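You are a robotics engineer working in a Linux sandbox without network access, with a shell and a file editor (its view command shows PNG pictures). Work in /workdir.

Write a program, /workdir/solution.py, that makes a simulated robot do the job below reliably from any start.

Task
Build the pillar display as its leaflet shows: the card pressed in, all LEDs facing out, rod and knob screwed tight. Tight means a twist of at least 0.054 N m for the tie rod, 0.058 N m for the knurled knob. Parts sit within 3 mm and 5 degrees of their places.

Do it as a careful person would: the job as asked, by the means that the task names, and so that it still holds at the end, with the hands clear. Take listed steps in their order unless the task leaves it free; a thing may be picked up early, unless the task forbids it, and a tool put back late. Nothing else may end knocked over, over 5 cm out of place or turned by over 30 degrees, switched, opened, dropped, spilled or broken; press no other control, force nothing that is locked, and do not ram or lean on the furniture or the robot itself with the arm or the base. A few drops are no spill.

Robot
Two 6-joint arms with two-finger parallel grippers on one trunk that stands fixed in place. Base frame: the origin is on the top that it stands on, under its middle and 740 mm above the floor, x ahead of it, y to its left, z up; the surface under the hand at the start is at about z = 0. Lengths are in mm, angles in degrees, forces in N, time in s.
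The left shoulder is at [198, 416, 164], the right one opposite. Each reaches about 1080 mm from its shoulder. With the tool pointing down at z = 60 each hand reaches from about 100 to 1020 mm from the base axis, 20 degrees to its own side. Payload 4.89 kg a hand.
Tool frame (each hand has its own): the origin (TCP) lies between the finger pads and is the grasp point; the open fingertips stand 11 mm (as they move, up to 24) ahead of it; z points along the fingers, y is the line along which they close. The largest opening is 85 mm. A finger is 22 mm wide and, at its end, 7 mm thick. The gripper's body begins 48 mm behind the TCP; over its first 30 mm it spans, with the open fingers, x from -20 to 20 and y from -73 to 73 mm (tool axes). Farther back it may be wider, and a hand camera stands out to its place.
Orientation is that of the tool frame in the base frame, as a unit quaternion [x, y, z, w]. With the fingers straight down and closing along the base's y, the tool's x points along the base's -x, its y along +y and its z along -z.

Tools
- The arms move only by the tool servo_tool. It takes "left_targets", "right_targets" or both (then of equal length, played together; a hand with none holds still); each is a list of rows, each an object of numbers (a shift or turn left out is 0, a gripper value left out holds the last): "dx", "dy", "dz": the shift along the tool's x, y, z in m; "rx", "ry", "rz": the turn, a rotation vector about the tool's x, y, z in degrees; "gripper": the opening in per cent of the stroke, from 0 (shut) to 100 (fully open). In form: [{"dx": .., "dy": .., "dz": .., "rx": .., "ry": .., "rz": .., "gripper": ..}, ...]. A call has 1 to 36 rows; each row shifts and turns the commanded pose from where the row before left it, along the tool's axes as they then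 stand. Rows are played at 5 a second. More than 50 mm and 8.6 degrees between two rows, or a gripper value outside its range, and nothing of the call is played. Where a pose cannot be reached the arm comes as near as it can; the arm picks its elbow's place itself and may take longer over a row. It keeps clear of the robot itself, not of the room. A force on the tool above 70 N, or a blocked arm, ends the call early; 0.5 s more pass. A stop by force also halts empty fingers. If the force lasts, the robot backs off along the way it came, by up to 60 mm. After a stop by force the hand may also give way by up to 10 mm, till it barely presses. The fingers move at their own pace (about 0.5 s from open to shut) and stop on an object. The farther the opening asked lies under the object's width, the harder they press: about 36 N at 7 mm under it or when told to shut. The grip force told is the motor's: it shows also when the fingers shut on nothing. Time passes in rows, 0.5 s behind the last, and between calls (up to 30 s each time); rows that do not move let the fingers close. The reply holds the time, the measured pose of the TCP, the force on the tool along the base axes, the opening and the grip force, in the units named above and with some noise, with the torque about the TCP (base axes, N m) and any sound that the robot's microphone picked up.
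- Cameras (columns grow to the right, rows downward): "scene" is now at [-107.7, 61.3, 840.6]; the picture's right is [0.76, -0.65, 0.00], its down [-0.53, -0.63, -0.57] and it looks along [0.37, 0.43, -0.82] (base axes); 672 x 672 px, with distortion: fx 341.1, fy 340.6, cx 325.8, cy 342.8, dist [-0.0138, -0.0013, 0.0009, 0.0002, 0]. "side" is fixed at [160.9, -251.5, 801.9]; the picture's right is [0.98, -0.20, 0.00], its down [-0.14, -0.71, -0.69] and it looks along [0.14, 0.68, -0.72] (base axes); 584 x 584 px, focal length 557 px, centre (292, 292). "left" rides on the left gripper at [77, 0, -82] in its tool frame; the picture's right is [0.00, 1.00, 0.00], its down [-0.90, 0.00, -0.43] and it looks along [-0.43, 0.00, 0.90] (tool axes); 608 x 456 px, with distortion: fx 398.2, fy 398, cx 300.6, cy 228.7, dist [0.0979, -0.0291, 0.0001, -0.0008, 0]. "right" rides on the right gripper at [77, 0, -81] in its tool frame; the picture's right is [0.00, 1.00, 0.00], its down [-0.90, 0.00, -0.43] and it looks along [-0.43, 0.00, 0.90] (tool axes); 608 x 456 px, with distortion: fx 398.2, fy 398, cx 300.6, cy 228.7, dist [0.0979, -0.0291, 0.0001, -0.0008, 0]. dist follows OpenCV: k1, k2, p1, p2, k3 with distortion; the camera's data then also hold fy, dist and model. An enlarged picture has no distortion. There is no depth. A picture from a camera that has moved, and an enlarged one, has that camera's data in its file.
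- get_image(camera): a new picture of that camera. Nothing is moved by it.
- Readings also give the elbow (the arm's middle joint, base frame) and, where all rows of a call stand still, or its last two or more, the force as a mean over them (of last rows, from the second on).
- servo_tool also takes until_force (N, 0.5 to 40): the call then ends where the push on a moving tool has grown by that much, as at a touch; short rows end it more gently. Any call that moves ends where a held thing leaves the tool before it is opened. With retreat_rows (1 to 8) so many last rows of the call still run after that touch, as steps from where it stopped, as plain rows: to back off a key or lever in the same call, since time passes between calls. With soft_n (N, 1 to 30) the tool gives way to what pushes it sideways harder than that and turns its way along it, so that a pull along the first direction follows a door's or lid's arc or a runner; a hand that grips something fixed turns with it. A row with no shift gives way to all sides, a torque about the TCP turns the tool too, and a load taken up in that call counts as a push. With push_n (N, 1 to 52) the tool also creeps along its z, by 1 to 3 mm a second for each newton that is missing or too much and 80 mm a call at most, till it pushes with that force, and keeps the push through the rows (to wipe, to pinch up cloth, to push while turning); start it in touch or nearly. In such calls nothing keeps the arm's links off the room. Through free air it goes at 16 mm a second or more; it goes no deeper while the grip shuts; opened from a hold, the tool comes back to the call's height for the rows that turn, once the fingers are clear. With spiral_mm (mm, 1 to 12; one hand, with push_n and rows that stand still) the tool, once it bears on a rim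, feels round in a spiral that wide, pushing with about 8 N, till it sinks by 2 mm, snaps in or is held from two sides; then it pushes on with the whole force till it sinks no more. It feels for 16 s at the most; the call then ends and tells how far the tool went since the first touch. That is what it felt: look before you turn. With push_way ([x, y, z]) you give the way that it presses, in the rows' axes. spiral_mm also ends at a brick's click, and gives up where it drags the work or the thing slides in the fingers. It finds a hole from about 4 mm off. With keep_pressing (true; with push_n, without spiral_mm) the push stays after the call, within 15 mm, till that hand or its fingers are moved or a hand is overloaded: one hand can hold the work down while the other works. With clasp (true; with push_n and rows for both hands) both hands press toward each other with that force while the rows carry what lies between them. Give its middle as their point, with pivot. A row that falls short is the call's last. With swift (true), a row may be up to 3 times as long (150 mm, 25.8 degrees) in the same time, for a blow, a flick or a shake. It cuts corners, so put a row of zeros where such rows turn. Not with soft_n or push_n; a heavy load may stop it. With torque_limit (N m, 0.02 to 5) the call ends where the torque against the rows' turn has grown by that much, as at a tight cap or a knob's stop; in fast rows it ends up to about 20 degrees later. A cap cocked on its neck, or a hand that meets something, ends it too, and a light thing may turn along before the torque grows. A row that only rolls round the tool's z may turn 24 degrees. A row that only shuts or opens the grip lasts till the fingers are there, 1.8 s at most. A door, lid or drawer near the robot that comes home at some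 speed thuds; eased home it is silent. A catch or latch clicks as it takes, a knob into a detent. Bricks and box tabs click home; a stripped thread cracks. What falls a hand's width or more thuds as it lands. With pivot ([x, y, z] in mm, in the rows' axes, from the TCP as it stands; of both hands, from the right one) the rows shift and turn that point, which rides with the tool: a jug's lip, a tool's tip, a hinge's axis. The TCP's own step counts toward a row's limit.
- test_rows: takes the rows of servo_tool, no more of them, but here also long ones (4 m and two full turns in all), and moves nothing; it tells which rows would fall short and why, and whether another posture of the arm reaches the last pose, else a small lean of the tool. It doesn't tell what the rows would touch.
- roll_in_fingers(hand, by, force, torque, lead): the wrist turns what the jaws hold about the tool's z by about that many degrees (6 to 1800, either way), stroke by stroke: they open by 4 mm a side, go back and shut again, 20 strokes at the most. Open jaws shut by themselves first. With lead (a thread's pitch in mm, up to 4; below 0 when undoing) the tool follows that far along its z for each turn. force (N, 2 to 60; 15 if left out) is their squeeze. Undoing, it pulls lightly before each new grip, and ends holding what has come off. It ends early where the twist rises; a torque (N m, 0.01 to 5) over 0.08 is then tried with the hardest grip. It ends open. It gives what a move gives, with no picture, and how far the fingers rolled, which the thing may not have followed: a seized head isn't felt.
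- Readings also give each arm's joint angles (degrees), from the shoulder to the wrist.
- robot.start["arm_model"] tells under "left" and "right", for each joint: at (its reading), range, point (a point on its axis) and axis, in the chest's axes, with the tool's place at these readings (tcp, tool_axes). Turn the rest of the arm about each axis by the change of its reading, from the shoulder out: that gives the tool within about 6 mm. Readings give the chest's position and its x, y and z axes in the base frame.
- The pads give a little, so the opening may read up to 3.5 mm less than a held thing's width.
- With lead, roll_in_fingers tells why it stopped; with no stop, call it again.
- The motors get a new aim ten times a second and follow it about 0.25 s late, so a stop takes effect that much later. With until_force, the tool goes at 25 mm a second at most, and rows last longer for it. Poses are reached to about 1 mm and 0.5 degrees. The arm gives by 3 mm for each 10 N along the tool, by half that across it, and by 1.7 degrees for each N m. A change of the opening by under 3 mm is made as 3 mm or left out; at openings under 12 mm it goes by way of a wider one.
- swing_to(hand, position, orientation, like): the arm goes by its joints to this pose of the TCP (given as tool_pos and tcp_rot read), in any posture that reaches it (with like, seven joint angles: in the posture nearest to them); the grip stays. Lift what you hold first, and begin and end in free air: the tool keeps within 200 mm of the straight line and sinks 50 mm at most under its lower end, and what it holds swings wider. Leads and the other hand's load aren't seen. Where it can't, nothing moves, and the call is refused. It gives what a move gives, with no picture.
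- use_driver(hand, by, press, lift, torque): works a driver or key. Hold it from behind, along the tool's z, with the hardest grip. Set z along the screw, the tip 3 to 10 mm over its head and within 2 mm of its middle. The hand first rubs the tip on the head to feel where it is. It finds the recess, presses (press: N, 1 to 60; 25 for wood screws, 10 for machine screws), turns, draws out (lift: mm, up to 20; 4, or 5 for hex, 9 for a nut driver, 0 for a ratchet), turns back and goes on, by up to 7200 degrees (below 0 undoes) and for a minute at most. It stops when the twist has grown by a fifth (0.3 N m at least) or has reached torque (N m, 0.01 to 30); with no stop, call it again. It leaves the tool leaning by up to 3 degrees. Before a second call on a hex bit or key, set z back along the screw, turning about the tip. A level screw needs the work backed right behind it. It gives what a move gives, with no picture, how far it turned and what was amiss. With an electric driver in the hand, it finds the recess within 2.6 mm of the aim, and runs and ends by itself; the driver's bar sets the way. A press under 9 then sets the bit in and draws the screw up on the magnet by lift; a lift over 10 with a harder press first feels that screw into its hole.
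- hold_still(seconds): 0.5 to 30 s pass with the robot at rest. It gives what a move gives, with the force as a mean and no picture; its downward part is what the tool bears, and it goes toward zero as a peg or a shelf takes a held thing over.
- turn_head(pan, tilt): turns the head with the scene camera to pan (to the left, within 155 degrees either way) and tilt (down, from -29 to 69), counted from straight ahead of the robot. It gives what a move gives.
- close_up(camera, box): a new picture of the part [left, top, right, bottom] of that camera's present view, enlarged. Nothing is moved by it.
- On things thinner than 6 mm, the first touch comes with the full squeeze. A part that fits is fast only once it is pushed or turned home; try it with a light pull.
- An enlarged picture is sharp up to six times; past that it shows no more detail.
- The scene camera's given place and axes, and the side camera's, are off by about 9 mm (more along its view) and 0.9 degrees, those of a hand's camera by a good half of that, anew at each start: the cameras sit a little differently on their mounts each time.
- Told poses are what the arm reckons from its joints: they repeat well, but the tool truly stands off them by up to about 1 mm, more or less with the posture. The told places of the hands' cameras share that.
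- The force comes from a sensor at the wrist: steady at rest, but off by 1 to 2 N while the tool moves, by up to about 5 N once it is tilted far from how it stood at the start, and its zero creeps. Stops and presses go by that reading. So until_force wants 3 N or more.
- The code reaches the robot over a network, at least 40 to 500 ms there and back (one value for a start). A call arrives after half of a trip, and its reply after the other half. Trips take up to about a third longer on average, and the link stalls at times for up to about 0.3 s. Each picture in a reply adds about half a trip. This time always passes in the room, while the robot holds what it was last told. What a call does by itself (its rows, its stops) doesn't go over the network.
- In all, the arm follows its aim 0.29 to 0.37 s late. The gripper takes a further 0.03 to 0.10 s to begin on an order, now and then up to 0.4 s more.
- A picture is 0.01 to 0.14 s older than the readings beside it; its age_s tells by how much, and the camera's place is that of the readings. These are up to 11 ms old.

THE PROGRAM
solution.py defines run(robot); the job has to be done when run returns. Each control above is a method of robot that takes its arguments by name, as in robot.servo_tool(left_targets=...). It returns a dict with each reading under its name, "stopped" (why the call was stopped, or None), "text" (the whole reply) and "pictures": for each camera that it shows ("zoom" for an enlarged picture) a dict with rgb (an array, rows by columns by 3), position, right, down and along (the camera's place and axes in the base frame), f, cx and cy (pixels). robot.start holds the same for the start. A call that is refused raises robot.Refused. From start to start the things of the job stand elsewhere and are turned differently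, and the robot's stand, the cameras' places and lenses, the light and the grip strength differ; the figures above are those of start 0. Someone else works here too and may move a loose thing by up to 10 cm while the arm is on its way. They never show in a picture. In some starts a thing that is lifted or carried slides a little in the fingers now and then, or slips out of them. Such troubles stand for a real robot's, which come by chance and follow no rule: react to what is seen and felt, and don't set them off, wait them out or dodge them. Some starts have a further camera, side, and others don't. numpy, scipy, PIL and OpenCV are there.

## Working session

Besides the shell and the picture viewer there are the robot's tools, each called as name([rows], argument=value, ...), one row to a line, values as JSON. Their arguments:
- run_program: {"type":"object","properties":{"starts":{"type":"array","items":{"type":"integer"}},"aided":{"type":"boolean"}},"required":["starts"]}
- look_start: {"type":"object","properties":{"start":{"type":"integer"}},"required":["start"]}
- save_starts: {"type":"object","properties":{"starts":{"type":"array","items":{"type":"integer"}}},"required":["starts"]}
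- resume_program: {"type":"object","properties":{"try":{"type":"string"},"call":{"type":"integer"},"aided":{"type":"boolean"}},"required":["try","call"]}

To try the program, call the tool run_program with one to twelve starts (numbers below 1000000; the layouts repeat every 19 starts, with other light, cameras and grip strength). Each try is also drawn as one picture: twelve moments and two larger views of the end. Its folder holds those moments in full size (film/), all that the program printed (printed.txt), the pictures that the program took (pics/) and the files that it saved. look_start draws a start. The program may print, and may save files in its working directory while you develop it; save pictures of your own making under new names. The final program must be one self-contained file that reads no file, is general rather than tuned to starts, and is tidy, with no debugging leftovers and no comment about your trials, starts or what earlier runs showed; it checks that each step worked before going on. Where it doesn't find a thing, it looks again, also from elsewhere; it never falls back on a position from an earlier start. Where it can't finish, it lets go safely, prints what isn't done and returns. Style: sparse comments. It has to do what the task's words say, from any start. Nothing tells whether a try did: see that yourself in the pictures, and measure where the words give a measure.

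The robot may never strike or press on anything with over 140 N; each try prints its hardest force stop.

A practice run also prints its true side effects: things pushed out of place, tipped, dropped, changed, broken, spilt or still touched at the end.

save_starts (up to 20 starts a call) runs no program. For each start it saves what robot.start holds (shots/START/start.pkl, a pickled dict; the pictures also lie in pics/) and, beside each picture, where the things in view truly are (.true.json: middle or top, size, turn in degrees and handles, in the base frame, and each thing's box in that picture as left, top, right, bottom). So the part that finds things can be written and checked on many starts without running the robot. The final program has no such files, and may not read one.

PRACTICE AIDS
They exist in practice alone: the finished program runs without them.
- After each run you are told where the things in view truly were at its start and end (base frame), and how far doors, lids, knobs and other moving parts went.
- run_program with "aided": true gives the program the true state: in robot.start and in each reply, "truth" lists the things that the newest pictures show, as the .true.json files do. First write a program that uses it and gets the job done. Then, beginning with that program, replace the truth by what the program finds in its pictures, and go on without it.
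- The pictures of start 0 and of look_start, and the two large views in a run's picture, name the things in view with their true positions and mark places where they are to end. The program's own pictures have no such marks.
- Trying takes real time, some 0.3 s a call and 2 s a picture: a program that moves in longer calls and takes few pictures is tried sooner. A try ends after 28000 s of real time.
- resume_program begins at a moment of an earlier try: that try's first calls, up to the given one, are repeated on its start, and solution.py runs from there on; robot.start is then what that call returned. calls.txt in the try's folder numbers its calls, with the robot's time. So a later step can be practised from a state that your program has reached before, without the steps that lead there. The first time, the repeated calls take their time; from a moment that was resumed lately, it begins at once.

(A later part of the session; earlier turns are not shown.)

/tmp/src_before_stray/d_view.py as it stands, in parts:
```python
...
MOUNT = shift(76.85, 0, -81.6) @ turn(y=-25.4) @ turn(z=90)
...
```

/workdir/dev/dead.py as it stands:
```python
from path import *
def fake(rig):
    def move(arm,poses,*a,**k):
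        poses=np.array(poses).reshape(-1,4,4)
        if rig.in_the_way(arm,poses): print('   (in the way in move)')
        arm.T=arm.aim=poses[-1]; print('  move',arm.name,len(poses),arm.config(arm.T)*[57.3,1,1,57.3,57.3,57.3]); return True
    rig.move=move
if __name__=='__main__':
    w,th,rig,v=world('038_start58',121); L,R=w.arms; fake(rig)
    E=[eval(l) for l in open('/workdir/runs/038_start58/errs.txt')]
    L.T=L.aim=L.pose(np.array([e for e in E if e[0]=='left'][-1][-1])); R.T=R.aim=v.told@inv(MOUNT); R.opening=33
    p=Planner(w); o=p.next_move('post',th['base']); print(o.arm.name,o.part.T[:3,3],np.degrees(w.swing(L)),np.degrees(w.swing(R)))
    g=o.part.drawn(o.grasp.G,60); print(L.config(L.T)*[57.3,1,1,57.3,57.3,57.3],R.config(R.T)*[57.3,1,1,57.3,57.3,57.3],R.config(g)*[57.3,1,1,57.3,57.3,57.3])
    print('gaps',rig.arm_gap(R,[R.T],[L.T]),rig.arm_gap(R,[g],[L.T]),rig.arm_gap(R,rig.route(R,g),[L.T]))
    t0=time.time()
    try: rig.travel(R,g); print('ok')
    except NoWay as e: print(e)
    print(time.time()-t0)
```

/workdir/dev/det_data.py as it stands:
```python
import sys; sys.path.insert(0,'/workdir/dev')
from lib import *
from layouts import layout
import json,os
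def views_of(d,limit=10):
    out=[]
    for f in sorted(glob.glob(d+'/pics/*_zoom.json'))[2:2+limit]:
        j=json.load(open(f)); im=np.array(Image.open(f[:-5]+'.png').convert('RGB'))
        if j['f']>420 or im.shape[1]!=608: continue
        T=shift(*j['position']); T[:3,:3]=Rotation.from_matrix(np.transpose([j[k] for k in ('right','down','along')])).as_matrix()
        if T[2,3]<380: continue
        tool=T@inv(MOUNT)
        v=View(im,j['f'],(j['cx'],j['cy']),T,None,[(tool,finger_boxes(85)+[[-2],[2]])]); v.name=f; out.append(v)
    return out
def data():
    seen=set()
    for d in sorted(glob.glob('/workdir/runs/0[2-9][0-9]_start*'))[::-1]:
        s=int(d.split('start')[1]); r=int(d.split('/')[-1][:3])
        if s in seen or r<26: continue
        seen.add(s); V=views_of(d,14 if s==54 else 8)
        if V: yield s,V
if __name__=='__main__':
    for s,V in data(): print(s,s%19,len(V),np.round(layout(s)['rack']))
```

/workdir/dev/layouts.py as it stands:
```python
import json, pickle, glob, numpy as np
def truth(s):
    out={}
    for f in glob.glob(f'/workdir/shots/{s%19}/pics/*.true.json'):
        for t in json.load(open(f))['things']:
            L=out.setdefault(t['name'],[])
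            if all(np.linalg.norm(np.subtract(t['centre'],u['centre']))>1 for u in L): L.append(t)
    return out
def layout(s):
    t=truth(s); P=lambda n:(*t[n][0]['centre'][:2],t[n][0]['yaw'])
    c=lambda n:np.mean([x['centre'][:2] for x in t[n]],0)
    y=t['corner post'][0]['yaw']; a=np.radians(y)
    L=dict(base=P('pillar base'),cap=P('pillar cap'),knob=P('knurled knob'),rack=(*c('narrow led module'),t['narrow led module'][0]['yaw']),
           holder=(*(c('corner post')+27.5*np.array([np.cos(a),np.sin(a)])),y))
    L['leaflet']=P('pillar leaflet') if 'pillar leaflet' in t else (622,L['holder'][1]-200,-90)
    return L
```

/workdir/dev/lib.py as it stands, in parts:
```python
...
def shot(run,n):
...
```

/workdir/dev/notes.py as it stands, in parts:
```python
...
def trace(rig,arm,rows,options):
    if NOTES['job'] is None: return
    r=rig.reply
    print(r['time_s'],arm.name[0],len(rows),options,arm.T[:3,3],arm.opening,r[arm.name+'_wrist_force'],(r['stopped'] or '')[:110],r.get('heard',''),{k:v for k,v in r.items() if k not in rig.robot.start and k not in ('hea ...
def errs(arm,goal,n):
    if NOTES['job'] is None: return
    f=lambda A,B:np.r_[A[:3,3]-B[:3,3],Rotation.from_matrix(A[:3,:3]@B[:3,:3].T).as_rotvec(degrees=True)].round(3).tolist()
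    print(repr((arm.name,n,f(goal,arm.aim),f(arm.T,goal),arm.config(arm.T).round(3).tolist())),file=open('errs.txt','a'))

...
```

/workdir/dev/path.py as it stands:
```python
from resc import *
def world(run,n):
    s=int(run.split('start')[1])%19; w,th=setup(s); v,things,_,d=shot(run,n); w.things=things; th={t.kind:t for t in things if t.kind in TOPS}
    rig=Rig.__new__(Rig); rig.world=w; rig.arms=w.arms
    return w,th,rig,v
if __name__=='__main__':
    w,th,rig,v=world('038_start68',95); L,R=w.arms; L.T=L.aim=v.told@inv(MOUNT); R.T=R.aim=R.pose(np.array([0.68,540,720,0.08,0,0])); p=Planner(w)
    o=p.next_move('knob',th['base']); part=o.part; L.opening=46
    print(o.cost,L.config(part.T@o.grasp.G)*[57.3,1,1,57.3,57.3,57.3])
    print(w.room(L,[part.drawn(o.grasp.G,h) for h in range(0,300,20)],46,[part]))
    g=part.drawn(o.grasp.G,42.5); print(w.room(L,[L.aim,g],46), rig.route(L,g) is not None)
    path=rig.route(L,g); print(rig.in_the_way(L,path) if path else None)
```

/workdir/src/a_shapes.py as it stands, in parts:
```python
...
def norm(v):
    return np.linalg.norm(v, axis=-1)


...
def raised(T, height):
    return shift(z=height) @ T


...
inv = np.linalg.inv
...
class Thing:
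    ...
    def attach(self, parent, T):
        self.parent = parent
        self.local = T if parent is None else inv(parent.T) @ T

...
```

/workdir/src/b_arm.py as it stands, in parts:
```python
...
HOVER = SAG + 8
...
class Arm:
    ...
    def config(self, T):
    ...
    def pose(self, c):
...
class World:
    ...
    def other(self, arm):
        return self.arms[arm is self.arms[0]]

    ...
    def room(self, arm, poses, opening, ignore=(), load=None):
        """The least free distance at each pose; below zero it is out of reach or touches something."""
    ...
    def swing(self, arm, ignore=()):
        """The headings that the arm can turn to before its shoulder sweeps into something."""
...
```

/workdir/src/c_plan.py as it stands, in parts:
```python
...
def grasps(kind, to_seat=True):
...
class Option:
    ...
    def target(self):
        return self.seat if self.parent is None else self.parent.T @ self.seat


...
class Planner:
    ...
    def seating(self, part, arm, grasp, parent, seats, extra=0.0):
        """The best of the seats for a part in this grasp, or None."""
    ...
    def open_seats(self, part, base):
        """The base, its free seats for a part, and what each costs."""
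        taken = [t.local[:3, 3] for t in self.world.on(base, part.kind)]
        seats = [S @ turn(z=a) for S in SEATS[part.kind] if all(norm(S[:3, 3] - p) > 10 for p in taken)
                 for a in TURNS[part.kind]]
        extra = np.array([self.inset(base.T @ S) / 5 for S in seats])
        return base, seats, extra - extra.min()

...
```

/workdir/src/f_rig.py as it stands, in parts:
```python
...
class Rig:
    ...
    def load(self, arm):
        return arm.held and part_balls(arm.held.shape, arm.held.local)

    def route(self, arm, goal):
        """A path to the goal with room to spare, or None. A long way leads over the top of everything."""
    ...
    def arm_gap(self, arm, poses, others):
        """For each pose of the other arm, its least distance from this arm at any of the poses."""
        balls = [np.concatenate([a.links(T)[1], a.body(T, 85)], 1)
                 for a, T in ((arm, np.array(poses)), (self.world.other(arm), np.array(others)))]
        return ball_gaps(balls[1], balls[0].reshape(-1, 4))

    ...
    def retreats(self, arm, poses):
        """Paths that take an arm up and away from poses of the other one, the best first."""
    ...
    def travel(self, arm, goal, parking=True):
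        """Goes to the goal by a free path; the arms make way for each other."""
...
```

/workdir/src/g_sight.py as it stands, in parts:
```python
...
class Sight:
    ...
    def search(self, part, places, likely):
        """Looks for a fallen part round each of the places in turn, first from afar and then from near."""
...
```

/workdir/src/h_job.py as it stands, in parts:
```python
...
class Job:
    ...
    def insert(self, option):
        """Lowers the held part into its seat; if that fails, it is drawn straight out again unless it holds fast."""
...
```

run_program(starts=[71], aided=true)

```text
start 71: the program ran to its end; ended at 508 s after 316 calls; force stops 0; side effects: none; picture: runs/041_start71/film.png
truly, at the start (base frame, mm): pillar base middle [218.0, 65.0, 21.0], turned -93.0 degrees; corner post middle [197.0, 319.0, 75.0], turned -77.0 degrees; corner post middle [209.0, 266.0, 75.0], turned -77.0 degrees; corner post middle [259.0, 334.0, 75.0], turned -77.0 degrees; corner post middle [271.0, 280.0, 75.0], turned -77.0 degrees; narrow led module middle [132.0, -146.0, 64.0], turned -64.0 degrees; narrow led module middle [181.0, -122.0, 64.0], turned -64.0 degrees; narrow led module middle [229.0, -98.0, 64.0], turned -64.0 degrees; narrow led module middle [278.0, -74.0, 64.0], turned -64.0 degrees; pillar cap middle [174.0, -307.0, 13.0], turned 175.0 degrees; player card middle [284.0, 227.0, 34.0], turned -77.0 degrees; tie rod middle [218.0, 213.0, 83.0], turned -77.0 degrees; knurled knob middle [364.0, -294.0, 9.0], turned 134.0 degrees; pillar leaflet middle [475.0, 24.0, 133.0], turned -97.0 degrees; carrying handle middle [421.0, -470.0, 26.0], turned -90.0 degrees; side lock middle [359.0, -438.0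, 16.0], turned -90.0 degrees
truly, at the end (base frame, mm): pillar base middle [218.0, 65.0, 21.0], turned -93.0 degrees; corner post middle [197.0, 319.0, 75.0], turned -77.0 degrees; corner post middle [209.0, 266.0, 75.0], turned -77.0 degrees; corner post middle [259.0, 334.0, 75.0], turned -77.0 degrees; corner post middle [271.0, 280.0, 75.0], turned -77.0 degrees; narrow led module middle [132.0, -146.0, 64.0], turned -64.0 degrees; narrow led module middle [181.0, -122.0, 64.0], turned -64.0 degrees; narrow led module middle [229.0, -98.0, 64.0], turned -64.0 degrees; narrow led module middle [278.0, -74.0, 64.0], turned -64.0 degrees; pillar cap middle [175.0, -305.0, 13.0], turned 175.0 degrees; player card middle [284.0, 227.0, 34.0], turned -77.0 degrees; tie rod middle [218.0, 213.0, 83.0], turned -77.0 degrees; knurled knob middle [364.0, -294.0, 9.0], turned 134.0 degrees; magnet foot middle [208.0, -414.0, 18.0], turned -90.0 degrees; magnet foot middle [262.0, -414.0, 18.0], turned -90.0 degrees; magnet foot middle [208.0, -470.0, 18.0], turned -90.0 degrees
grip 34.0 [ 175.  -303.6   40.9]
-2.1 (0, 0) z 27 f [-0.3 -1.1 -6.5] t [ 0.18 -0.28 -0.02] []
-2.1 (0, 8) z 27 f [ 0.1 -1.1 -4.1] t [ 0.19 -0.26  0.04] []
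-2.1 (12, 0) z 9 f [-0.1 -0.7 -4.6] t [ 0.    0.25 -0.07] []
-2.1 (0, 16) z 99 f [ 0.3 -0.  -1.4] t [-0.01  0.05  0.  ] []
-2.1 (25, 0) z 99 f [ 0.  -0.7 -1.1] t [ 0.05  0.   -0.02] []
-2.1 (45, 0) z 99 f [ 0.3 -0.  -0.4] t [ 0.01  0.05 -0.02] []
-2.1 (-15, 16) z 27 f [-0.  -0.6 -2.5] t [ 0.14 -0.12  0.04] []
-2.6 (0, 0) z 27 f [ 0.8 -0.8 -3.6] t [ 0.15 -0.11  0.01] []
-2.6 (0, 8) z 27 f [ 0.1 -0.7 -2.6] t [ 0.12 -0.13  0.03] []
-2.6 (12, 0) z 99 f [ 0.2  0.  -0.4] t [-0.01  0.03 -0.02] []
-2.6 (0, 16) z 99 f [-0.1  0.2 -0.3] t [-0.03  0.   -0.02] []
-2.6 (25, 0) z 99 f [ 0.2 -0.   0.1] t [-0.02  0.04 -0.01] []
-2.6 (45, 0) z 99 f [0.4 0.  0.1] t [-0.01  0.01  0.  ] []
-2.6 (-15, 16) z 27 f [-0.  -0.4 -4.2] t [ 0.13 -0.19  0.09] []
```

```bash
cd /workdir; awk '$1>880 && $1<1010' runs/040_start68/log.txt | cut -c1-120; awk '$1>900 && $1<960' runs/040_start68/trace.txt | sed -E 's/\{"(left|right) joints[^]]*\]//' | cut -c1-110; echo; awk '$1>225 && $1<280 || $1>440 && $1<510 || $1>630 && $1<670' runs/040_start78/log.txt | cut -c1-120; awk '$1>255 && $1<280 || $1>465 && $1<510' runs/040_start78/trace.txt | sed -E 's/\{"(left|right) joints[^]]*\]//' | cut -c1-110
```

```text
885 seated cap TRUE [-0.4 -0.2 -1.5] tilt 0 n=98 s=0.94 [-0.26  0.02 -0.77  0.07 -0.01  0.13] #91
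885 choose knob left 3.8 base [  0.   0. 174.] 28 0
892 look knob n=132 s=0.54 [-8.    1.03  0.    0.    0.    0.  ] #92
892 orient knob 0 0.64 0.64
898 pin knob 0.00 [-0.37 -0.43  0.01  0.63  0.04  0.  ] TRUE [-0.6  0.3  0.5] tilt 0 n=142 s=0.60 [-0.37 -0.43  0.01  0.
905 seize knob False 28.1 [-0.14 -0.07 -0.11 -0.09 -0.14  0.18] [-1.05 -0.25  1.62]
907 hand knob 1 [ 0.01 -0.    0.12 -0.    0.   -0.  ] TRUE [-0.3 -0.3 -0.2] tilt 0 n=101 s=0.00 [0. 0. 0. 0. 0. 0.] #94
907 trouble no place to look from
907 trouble no place to look from
907 trouble no place to look from
907 trouble no place to look from
924 hand knob 1 [ 0. -0. -0. -0. -0.  0.] TRUE [0.5 0.2 0.3] tilt 1 n=101 s=0.00 [0. 0. 0. 0. 0. 0.] #95
929 over knob [0 0] [ 0.12 -0.75  4.42  0.02 -0.34 -0.23]
931 touch knob True [ 0.26 -0.89  0.12  0.02 -0.34 -0.23] [-0.9 -0.3  2.3] TRUE [ 0.1 -0.1 32.4] tilt 1
935 seated knob TRUE [ 0.1 -1.   0.5] tilt 0 n=142 s=0.60 [-0.98 -1.41  1.41  0.67 -0.5   0.  ] #96
935 choose knob left 35.7 base [  0.   0. 174.] 28 0
941 look knob n=130 s=0.60 [ 0.42 -0.66  0.    0.    0.    0.  ] #97
946 pin knob 0.00 [-0.33 -0.32  0.33  0.68 -0.11  0.  ] TRUE [0.1 0.1 0.2] tilt 0 n=142 s=0.59 [-0.33 -0.32  0.33  0.68 
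953 seize knob False 28.1 [-0.42 -0.15 -0.32 -0.06  0.01  0.23] [-0.99 -0.19  1.51]
956 hand knob 1 [ 0.   -0.01 -0.31 -0.    0.    0.  ] TRUE [ 0.2 -0.1  0.3] tilt 0 n=101 s=0.00 [0. 0. 0. 0. 0. 0.] #99
962 look base n=188 s=0.86 [ 0.11 -0.13 -0.96  0.    0.    0.18] #100
962 hand knob 1 [ 0.   -0.   -0.01 -0.    0.   -0.  ] TRUE [ 0.5 -0.2  0.2] tilt 0 n=101 s=0.00 [0. 0. 0. 0. 0. 0.] #101
969 over knob [0 0] [-0.03  0.37 13.56 -0.03 -0.25 -0.08]
973 touch knob True [-0.45  0.12  6.56  0.08 -0.2  -0.08] [-1.1 -0.3  1.8] TRUE [14.  43.1 71.3] tilt 0
973 there base n=176 s=0.75 [-0.24  0.29  0.99  0.06 -0.02 -0.09] #102
979 turned 6.2 [-6.76 -0.78  5.1 ]
983 pull 2.69 5.21
900.9 l 5 {} [405.3 490.   45. ] 45.6 [-0.6, -0.4, 0.8]   }
903.4 l 7 {'until_force': 6.0} [405.5 490.5  26.3] 45.6 [-1.3, -0.2, 1.7]   }
905.1 l 1 {} [405.5 490.5  26.4] 28.1 [-1.1, -0.2, 1.3]   }
907.4 l 6 {} [405.2 490.   58. ] 28.1 [-0.9, 0.0, 0.7]   }
923.6 l 15 {} [477.4 286.2  58.5] 28.1 [-0.5, -0.8, 0.6]   }
926.5 l 5 {} [478.1 286.9  58.4] 28.1 [-0.9, 0.1, 0.6]   }
929.4 l 9 {'until_force': 6.0} [477.9 286.3  30.7] 28.1 [-1.0, -0.3, 0.9]   }
931.2 l 6 {'until_force': 6} [477.9 286.1  26.4] 28.1 [-0.9, -0.3, 2.3] stopped in row 4 (left hand): the forc
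932.6 l 1 {} [477.9 286.1  26.3] 36.0 [-0.7, -0.4, 1.5]   }
934.7 l 5 {} [477.3 286.4  68.6] 36.0 [-1.6, 0.1, 0.7]   }
938.3 l 1 {} [477.3 286.4  68.5] 84.7 [-1.4, 0.2, 0.5]   }
941.3 l 8 {} [505.3 287.  114.4] 84.7 [-1.4, -0.5, 0.5]   }
943.5 l 1 {} [505.3 287.  114.4] 45.6 [-1.2, -0.5, 0.5]   }
946.2 l 8 {} [478.2 286.3  69. ] 45.6 [-0.6, -0.3, 0.7]   }
949.1 l 5 {} [477.7 285.5  45.5] 45.6 [-1.4, 0.0, 1.1]   }
951.6 l 7 {'until_force': 6.0} [477.2 286.   26.4] 45.6 [-0.8, -0.4, 1.3]   }
953.1 l 1 {} [477.3 286.   26.5] 28.1 [-1.2, -0.4, 1.4]   }
955.6 l 6 {} [477.3 286.1  58.7] 28.1 [-0.7, 0.2, 1.1]   }

226 over card [0 0] [ 0.12 -0.19 11.12  0.11 -0.16  0.07]
229 touch card True [-0.87 -0.44  1.53 -0.27 -0.02  0.15] [-1.4  0.2 -2.1] TRUE [  2.5 -21.7  41.1] tilt 0
229 there base n=187 s=0.73 [-0.09 -0.21 -0.06 -0.05 -0.1   0.  ] #29
231 card 15 -0.3 snap [-0.8 -0.3  1. ]
235 card -0.6 [-0.5  0.   1.3]
239 choose rod right 0.0 base [ 0.  0. 26.] 12 0
245 look holder n=90 s=0.94 [ 0.17 -0.46  0.33  0.    0.    0.05] #30
250 pin rod 0.00 [ 1.05  1.34  0.11  1.88 -1.76  0.  ] TRUE [-0.4 -0.7  0.1] tilt 3 n=98 s=0.75 [-0.02  0.07 -0.    0.05
258 seize rod False 11.8 [ 0.45  0.17  0.18  0.04  0.   -0.1 ] [-0.74 -0.31  1.22]
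261 hand rod 1 [ 3.08 -3.14 -3.64 -1.63 -1.63 -0.  ] TRUE [ -0.5   1.  -14.1] tilt 3 n=86 s=0.00 [0. 0. 0. 0. 0. 0.] #32
264 hand rod 2 [ 2.94 -3.01 -3.6  -1.59 -1.59  0.  ] TRUE [ -0.7   1.3 -14.5] tilt 3 n=86 s=0.00 [0. 0. 0. 0. 0. 0.] #33
264 trouble no place to look from
272 look base n=329 s=0.76 [-0.18 -0.24  0.14  0.    0.    0.02] #34
272 hand rod 1 [ -4.31   4.32 -14.88   2.02   2.02  -0.  ] TRUE [0.5 0.  0.5] tilt 3 n=87 s=0.00 [0. 0. 0. 0. 0. 0.] #35
275 hand rod 2 [ -4.34   4.35 -14.61   2.11   2.11  -0.  ] TRUE [ 0.8 -0.9  0.5] tilt 3 n=87 s=0.00 [0. 0. 0. 0. 0. 0.] 
449 roll the twist at the wrist rose to the torque asked for 1.0 [355.7 -71.1 144.1] None -1.5531927147199927
452 choose post right 0.7 base [ 38. -38.  14.] 15 0
460 look holder n=75 s=0.95 [-0.01  0.42  0.22  0.    0.   -0.02] #38
465 pin post 0.00 [-0.11 -0.05  0.09 -0.07 -0.07  0.09] TRUE [ 0.5 -0.6  0.2] tilt 0 n=119 s=0.93 [-0.14 -0.02  0.09 -0.
472 seize post False 14.8 [-0.07 -0.08 -0.41 -0.07  0.07  0.01] [-0.97  0.22  1.  ]
475 hand post 1 [ 0.08 -0.    0.03 -0.   -0.11 -0.  ] TRUE [-0.3 -0.9 -0.4] tilt 0 n=104 s=0.00 [0. 0. 0. 0. 0. 0.] #40
475 trouble no place to look from
475 trouble no place to look from
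475 trouble no place to look from
475 trouble no place to look from
506 trouble no place to look from
631 look holder n=78 s=0.95 [-0.29  0.05  0.29  0.    0.    0.01] #52
636 pin post 0.00 [ 0.27 -0.28  0.04 -0.08 -0.13 -0.  ] TRUE [-0.4 -0.1  0.2] tilt 0 n=119 s=0.93 [ 0.21 -0.25  0.04 -0.
643 seize post False 15.2 [ 0.02  0.22  0.36 -0.01  0.04 -0.31] [-1.05  0.39  1.6 ]
646 hand post 1 [ 0.01  0.    0.27 -0.   -0.08 -0.  ] TRUE [-0.3 -0.2 -0. ] tilt 0 n=104 s=0.00 [0. 0. 0. 0. 0. 0.] #54
654 trouble no place to look from
664 look base n=136 s=0.77 [ 0.03 -0.23 -0.15  0.    0.   -0.06] #55
664 hand post 1 [-0.34  0.   -1.64  0.    0.11 -0.  ] TRUE [0.4 0.  0. ] tilt 0 n=104 s=0.00 [0. 0. 0. 0. 0. 0.] #56
668 hand post 2 [-0.36  0.   -1.72  0.    0.08 -0.  ] TRUE [-0.4 -0.4 -0.3] tilt 0 n=104 s=0.00 [0. 0. 0. 0. 0. 0.] #57
256.9 r 19 {'until_force': 6.0} [301.1 122.1 124.3] 30.3 [-0.9, -0.5, 0.8]   }
258.2 r 1 {} [301.  122.1 124.5] 11.8 [-0.8, -0.4, 1.5]   }
260.8 r 8 {} [299.2 124.  180.4] 11.8 [-1.2, -0.1, -1.1]   }
263.6 r 5 {} [298.8 123.9 224.8] 11.8 [-1.1, 0.3, -1.4]   }
271.6 r 12 {} [375.  -80.4 195.8] 11.8 [-0.6, 0.0, -0.9]   }
274.9 r 5 {} [375.8 -80.7 240.6] 11.8 [-1.1, -0.2, -1.1]   }
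278.0 r 5 {} [355.8 -70.2 204.9] 11.8 [-0.8, -0.5, -0.5]   }
465.3 r 9 {} [326.9 224.9 196.3] 33.3 [-0.9, 0.0, 1.0]   }
467.7 r 5 {} [326.7 225.6 173. ] 33.3 [-0.7, 0.3, 1.1]   }
470.9 r 11 {'until_force': 6.0} [326.6 225.4 136.7] 33.3 [-1.2, 0.0, 1.0]   }
472.2 r 1 {} [326.7 225.4 136.9] 14.8 [-0.9, 0.5, 0.6]   }
474.8 r 8 {} [326.8 225.5 193.5] 14.8 [-1.7, -0.1, -0.1]   }
500.4 r 16 {} [ 295.  -191.2  518.2] 14.8 [-1.0, 0.5, 0.1]   }
502.6 l 5 {} [564.4 -25.5 398.5] 85.1 [-1.2, 0.8, -0.3]   }
506.4 l 7 {} [634.4  68.8 397.8] 85.1 [-0.3, 0.5, -0.1]   }
```

```bash
cd /workdir/dev; cat > /tmp/t.py <<'EOF'
import sys; sys.path.insert(0,'/workdir/dev')
from dead import *
D=[57.3,1,1,57.3,57.3,57.3]
def state(run,n,name,t):
    w,th,rig,v=world(run,n); fake(rig); arm=[a for a in w.arms if a.name==name][0]; o=w.other(arm)
    tr=[l for l in open(f'/workdir/runs/{run}/trace.txt') if float(l.split()[0])<=t and l.split()[1]==o.name[0]][-1]
    import re; pos=np.array(re.search(r'\[([^\]]*)\]',tr).group(1).split(),float)
    E=[eval(l) for l in open(f'/workdir/runs/{run}/errs.txt')]
    c=min((np.array(e[-1]) for e in E if e[0]==o.name),key=lambda c:norm(o.pose(c)[:3,3]-pos)); o.T=o.aim=o.pose(c)
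    arm.T=arm.aim=v.told@inv(MOUNT); d=shot(run,n)[3]
    for t in w.things:
        if isinstance(t.parent,Arm): T=t.T; t.attach(arm,T); arm.held=t
    if d['extra']: arm.opening=d['extra']['opening']
    return w,th,rig,arm,o
if __name__=='__main__':
  for run,n,name,t in (('040_start68',94,'left',908),('040_start78',40,'right',476)):
    w,th,rig,arm,o=state(run,n,name,t); p=Planner(w); part=arm.held
    print(run,arm.config(arm.T)*D,o.config(o.T)*D,np.degrees(w.swing(arm)),np.degrees(w.swing(o)))
    op=p.seating(part,arm,grasps(part.kind)[0],*p.open_seats(part,th['base'])); g=raised(op.target@inv(part.local),op.stroke+HOVER+5)
    print(arm.config(g)*D, w.room(arm,[arm.T,g],arm.opening,load=rig.load(arm)))
    print(w.room(arm,[raised(arm.T,h) for h in range(0,260,20)],arm.opening,load=rig.load(arm)).round())
    path=rig.route(arm,g); print(path and len(path), path and rig.arm_gap(arm,path,[o.T]))
    try: rig.travel(arm,g)
    except NoWay as e: print(e)
    if path:
        for q in rig.retreats(o,[arm.T]+path[::-2]): print('  retreat',o.config(q[-1])*D,rig.arm_gap(o,q,[arm.T]).round(),rig.arm_gap(o,[o.T],[arm.T]).round(),rig.arm_gap(arm,path,[q[-1]]).round())
EOF
cp /tmp/t.py state.py; python3 state.py
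```

```text
040_start68 [ 33. 325. 300.  -0.   0.  12.] [ 39. 541. 720.   5.  -0.  -0.] [-180.   89.] [-180.  180.]
[ 55. 224. 490.  -0.  -0. -10.] [ 4. 13.]
[ 4. -1. -1.  8. 16. 20. 20. 20. 20. 20. 20. 20. 20.]
None None
the left arm has no free path
040_start78 [ 56. 685. 435.  -0.   0.  22.] [-20. 659. 640.  -0.  -0.  -0.] [-180.  180.] [-97.  97.]
[ 39. 468. 446.  -0.   0.  24.] [ 9. 13.]
[ 9. 20. 20. 20. 20. 20. 20. 20. 20. 20. 20. 20. 20.]
15 [-18.]
  move left 11 [  0. 420. 860. -57.   0.   0.]
  move right 19 [ 39. 468. 446.  -0.   0.  24.]Traceback (most recent call last):
  File "/workdir/dev/state.py", line 23, in <module>
    try: rig.travel(arm,g)
         ~~~~~~~~~~^^^^^^^
  File "src", line 1522, in travel
  File "src", line 1406, in force
AttributeError: 'Rig' object has no attribute 'reply'
```

```bash
cd /workdir; for r in runs/0[34]*; do s=${r##*start}; [ -f $r/log.txt ] && grep -h survey $r/log.txt | sed -E "s/^[0-9]+ survey/$((s%19)) $s/; s/\] .*//" ; done | sort -n | awk '{printf "%s | ", $0} NR%3==0 {print ""}' | tr -s ' '; echo; grep -h leaflet runs/040_start78/log.txt; head -12 runs/040_start78/trace.txt | cut -c1-60;  grep -c . runs/040_start78/errs.txt; head -8 runs/040_start78/errs.txt | sed -E 's/\[[^]]*\], \[[^]]*\], //'
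```

```text
0 0 10 [ 730. 1060. -910. | 0 38 10 [ 750. 1080. -890. | 1 39 10 [ 710. 567. -1430. | 
1 58 10 [ 690. 590. -1420. | 1 58 10 [ 690. 590. -1420. | 2 40 10 [ 750. 510. -1520. | 
2 78 7 [ 740. 410. -1480. | 3 41 10 [ 740. 710. -1260. | 3 79 10 [ 740. 710. -1290. | 
4 42 10 [ 690. 660. -1330. | 4 80 10 [ 710. 660. -1380. | 5 43 10 [ 740. 490. -1490. | 
5 81 10 [ 740. 480. -1470. | 6 44 10 [ 750. 1060. -930. | 7 45 10 [ 770. 520. -1490. | 
7 64 10 [ 740. 500. -1480. | 7 64 10 [ 740. 500. -1480. | 7 64 10 [ 740. 500. -1484. | 
9 47 10 [ 760. 710. -1300. | 9 9 10 [ 740. 700. -1260. | 10 48 10 [ 770. 1070. -950. | 
11 49 10 [ 690. 1110. -830. | 11 49 10 [ 690. 1110. -830. | 11 68 10 [ 690. 1110. -870. | 
11 68 10 [ 690. 1110. -870. | 12 12 10 [ 750. 1050. -925. | 13 51 10 [ 770. 730. -1280. | 
13 70 10 [ 740. 700. -1240. | 14 52 10 [ 700. 660. -1370. | 14 71 10 [ 690. 651. -1350. | 
14 71 10 [ 690. 657. -1350. | 15 15 10 [ 740. 1060. -910. | 16 54 10 [ 690. 570. -1420. | 
16 54 10 [ 690. 570. -1420. | 16 73 10 [ 700. 550. -1480. | 16 73 10 [ 700. 550. -1480. | 
16 73 10 [ 700. 550. -1480. | 17 55 10 [ 740. 700. -1280. | 17 55 10 [ 740. 700. -1280. | 
17 74 10 [ 760. 730. -1300. | 18 56 10 [ 732. 1060. -910. | 18 56 10 [ 740. 1060. -910. | 
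18 75 10 [ 750. 1060. -930. | 18 75 10 [ 750. 1060. -930. | 
142 leaflet [632. -52. -90.]
182 leaflet [627. -51. -90.]
7.7 l 13 {} [381.3  88.4 500.7] 85.1 [-1.4, 0.4, -1.4]   {"l
16.9 r 12 {} [ 483.9 -421.   500.2] 85.1 [-0.1, 0.9, 0.3]   
24.4 r 6 {} [ 474.8 -302.1  512.1] 85.1 [1.1, -0.9, 0.7]   {
32.1 r 12 {} [ 404.3 -510.9  511.6] 85.1 [-1.3, 0.5, 0.1]   
41.0 r 9 {} [ 367.  -383.2  478.6] 85.1 [0.2, -0.2, 0.6]   {
51.0 l 11 {} [634.2  69.3 397.7] 85.1 [-0.1, -0.1, -0.2]   {
54.9 r 16 {} [413.2 -54.6 370.4] 85.1 [-0.2, 0.0, 0.6]   {"r
60.9 r 5 {} [395.9 -34.5 349.1] 85.1 [-0.1, -0.5, 0.4]   {"r
64.4 r 5 {} [ 343.3 -124.5  369.7] 85.1 [-0.5, 0.7, 0.5]   {
67.9 r 5 {} [ 458.5 -112.7  369.7] 85.1 [-0.7, 0.3, 0.5]   {
74.7 r 10 {} [371.7  87.4 348.9] 85.1 [-0.5, -0.5, 0.8]   {"
80.0 r 11 {} [ 178.9 -112.4  369.4] 85.1 [-0.5, 0.1, 0.4]   
169
('left', 13, [-0.505, 339.613, 720.089, -0.436, -0.002, -0.002])
('right', 12, [-0.324, 300.181, 719.647, -0.435, 0.001, 0.005])
('right', 6, [-0.325, 300.008, 720.256, -0.261, 0.473, -0.002])
('right', 12, [-0.329, 299.54, 720.408, -0.261, -0.467, 0.003])
('right', 9, [-0.326, 299.604, 719.735, 0.085, -0.004, -0.004])
('left', 11, [-0.347, 658.795, 639.699, -0.002, -0.002, -0.001])
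('right', 16, [0.535, 523.673, 610.07, 0.139, 0.002, -0.015])
('right', 5, [0.593, 459.589, 588.62, -0.143, -0.009, -0.067])
```

View /workdir/runs/040_start78/film/00_0s.png

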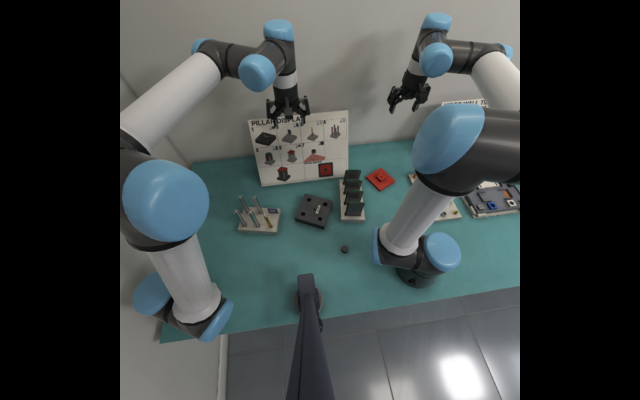

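```bash
cd /workdir; grep -n "\.rgb\|\.smooth\|tensors\|\.classes" src/*.py dev/notes.py | cut -c1-170; cat dev/plan_test.py; cat dev/det2.py; cat runs/040_start71/pics/00[1-4]*zoom.json; ls runs/040_start71/pics | head -20
```

```text
src/d_view.py:13:        self.rgb, self.f, self.centre, self.told = np.asarray(rgb, np.float32), f, np.array(centre), told
src/d_view.py:14:        self.arm, self.screens, self.balls, self.tensors = arm, list(screens), balls, {}
src/d_view.py:15:        self.smooth = cv2.GaussianBlur(self.rgb, (0, 0), 0.8)
src/d_view.py:29:        return ((uv >= margin) & (uv < np.array(self.rgb.shape[1::-1]) - 1 - margin)).all(-1)
src/d_view.py:55:        if blur not in self.tensors:
src/d_view.py:56:            image = cv2.GaussianBlur(np.log(self.rgb + 15), (0, 0), blur)
src/d_view.py:58:            self.tensors[blur] = np.stack([(gx * gx).sum(2), 2 * (gx * gy).sum(2), (gy * gy).sum(2)], -1)
src/d_view.py:59:        xx, xy, yy = np.moveaxis(self.sample(self.tensors[blur], uv), -1, 0)
src/d_view.py:65:        return self.sample(self.smooth, self.project(points)) + 4
src/d_view.py:155:        profile = self.view.sample(self.view.smooth, grid).mean(2)
src/e_find.py:19:        r, g, b = np.log(cv2.GaussianBlur(view.rgb, (0, 0), 0.9) + 4).transpose(2, 0, 1)
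src/e_find.py:29:        view.classes = {'mat': mat, 'red': red, 'dark': grey * ramp(bright, 0, -0.25),
src/e_find.py:33:    return view.classes
src/ee_stray.py:33:    r, g, b = np.log(view.rgb + 15).transpose(2, 0, 1)
src/ee_stray.py:194:    level = np.log(match.view.sample(match.view.smooth, uv).min(-1) + 8)
dev/notes.py:11:        im=np.clip(v.rgb*1.5,0,255).astype(np.uint8)
dev/notes.py:21:        pickle.dump(dict(rgb=v.rgb.astype(np.uint8),f=v.f,centre=v.centre,told=v.told,eye=None if v.arm is None else v.arm.eye,screens=v.screens,balls=v.b
dev/notes.py:23:            chosen=[] if match is None else [th.index(t) for t in match.things if t in th],frame=None if match is None else match.frame,truth=NOTES.get('t
import sys,time,pickle; sys.path.insert(0,'/workdir/dev')
from layouts import *
exec(''.join(open(f'/workdir/src/{n}.py').read() for n in ('a_shapes','b_arm','c_plan')))
np.set_printoptions(precision=0,suppress=True)
def setup(s):
    L=layout(s); st=pickle.load(open(f'/workdir/shots/{s}/start.pkl','rb'))
    arms=[Arm('left',(60,420)),Arm('right',(60,-420))]
    for a in arms:
        a.T=shift(*st[a.name+'_tool_pos']); a.T[:3,:3]=Rotation.from_quat(st[a.name+'_tcp_rot']).as_matrix()
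    w=World(arms); th={k:Thing(k,flat(*L[k])) for k in ('base','holder','rack','cap','knob')}
    w.things=list(th.values())+stock(th['holder'],th['rack'])
    lx,ly,lyaw=L['leaflet']; w.fence(flat(lx,ly,lyaw+90)@shift(-97),(lx+120,L['holder'][1]+320,-1200))
    return w,th
if __name__=='__main__':
  for s in map(int,sys.argv[1:]):
    w,th=setup(s); p=Planner(w); t0=time.time(); out=[]; base=th['base']
    r,b=p.make_room(base,th['rack'],ORDER); t1=time.time()
    th['rack'].local=shift(*r)@th['rack'].local; base.local=shift(*b)@base.local
    for kind in ORDER:
        o=p.next_move(kind,base)
        if o is None:
            out.append(kind[0].upper()+'---'); continue
        o.part.attach(base,o.target); o.arm.calibrated=True; o.arm.T=o.target@o.grasp.G
        out.append(f"{kind[0]}{o.arm.name[0].upper()}{o.cost:.0f}/{math.degrees(math.acos(-o.grasp.G[2,2])):.0f}")
    print(s,f'{t1-t0:.0f}s {time.time()-t1:.0f}s',r,b,' '.join(out),flush=True)
from det_data import *
SYM=dict(base=360,holder=360,rack=180,cap=90,knob=1)
kinds=sys.argv[1:] or list(TOPS)
for s,V in data():
    L=layout(s); th={k:Thing(k,np.eye(4)) for k in TOPS}; parts=stock(th['holder'],th['rack']); t0=time.time()
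    o=f'{s} '
    for k in kinds:
        t=th[k]; good,bad=[],[(0,)]
        for i,v in enumerate(V):
            c=v.T[:2,3]; reg=((max(c[0]-520,0),min(c[0]+520,700)),(c[1]-520,c[1]+520))
            for sc,T in detect(v,t,[p for p in parts if p.parent is t],reg):
                e=norm(T[:2,3]-L[k][:2]); a=abs((yaw_of(T)-L[k][2]+SYM[k]/2)%SYM[k]-SYM[k]/2)
                if e<25 and a<10: good.append(sc)
                else: bad.append((sc,i,round(e),round(a)))
        b=max(bad)
        o+=f"{k[0]}[{' '.join(f'{sc:.2f}' for sc in sorted(good)[::-1][:4])}|{b[0]:.2f}{b[1:] if b[0]>0.6 else ''}] "
    print(o,f'{time.time()-t0:.0f}s',flush=True)
{"position": [-110.2, 49.7, 834.0], "right": [0.7062, -0.7081, 0.0], "down": [-0.6253, -0.6237, -0.469], "along": [0.3321, 0.3312, -0.8832], "f": 273.8, "cx": 325.3, "cy": 345.0, "age_s": 0.038}{"position": [-110.2, -49.6, 834.0], "right": [-0.7055, -0.7087, 0.0], "down": [-0.6259, 0.623, -0.4692], "along": [0.3325, -0.331, -0.8831], "f": 273.8, "cx": 325.3, "cy": 345.0, "age_s": 0.033}000_left.json
000_left.png
000_right.json
000_right.png
000_scene.json
000_scene.png
000_side.json
000_side.png
002_zoom.json
002_zoom.png
004_zoom.json
004_zoom.png
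007_zoom.json
007_zoom.png
010_zoom.json
010_zoom.png
013_zoom.json
013_zoom.png
016_zoom.json
016_zoom.png
```

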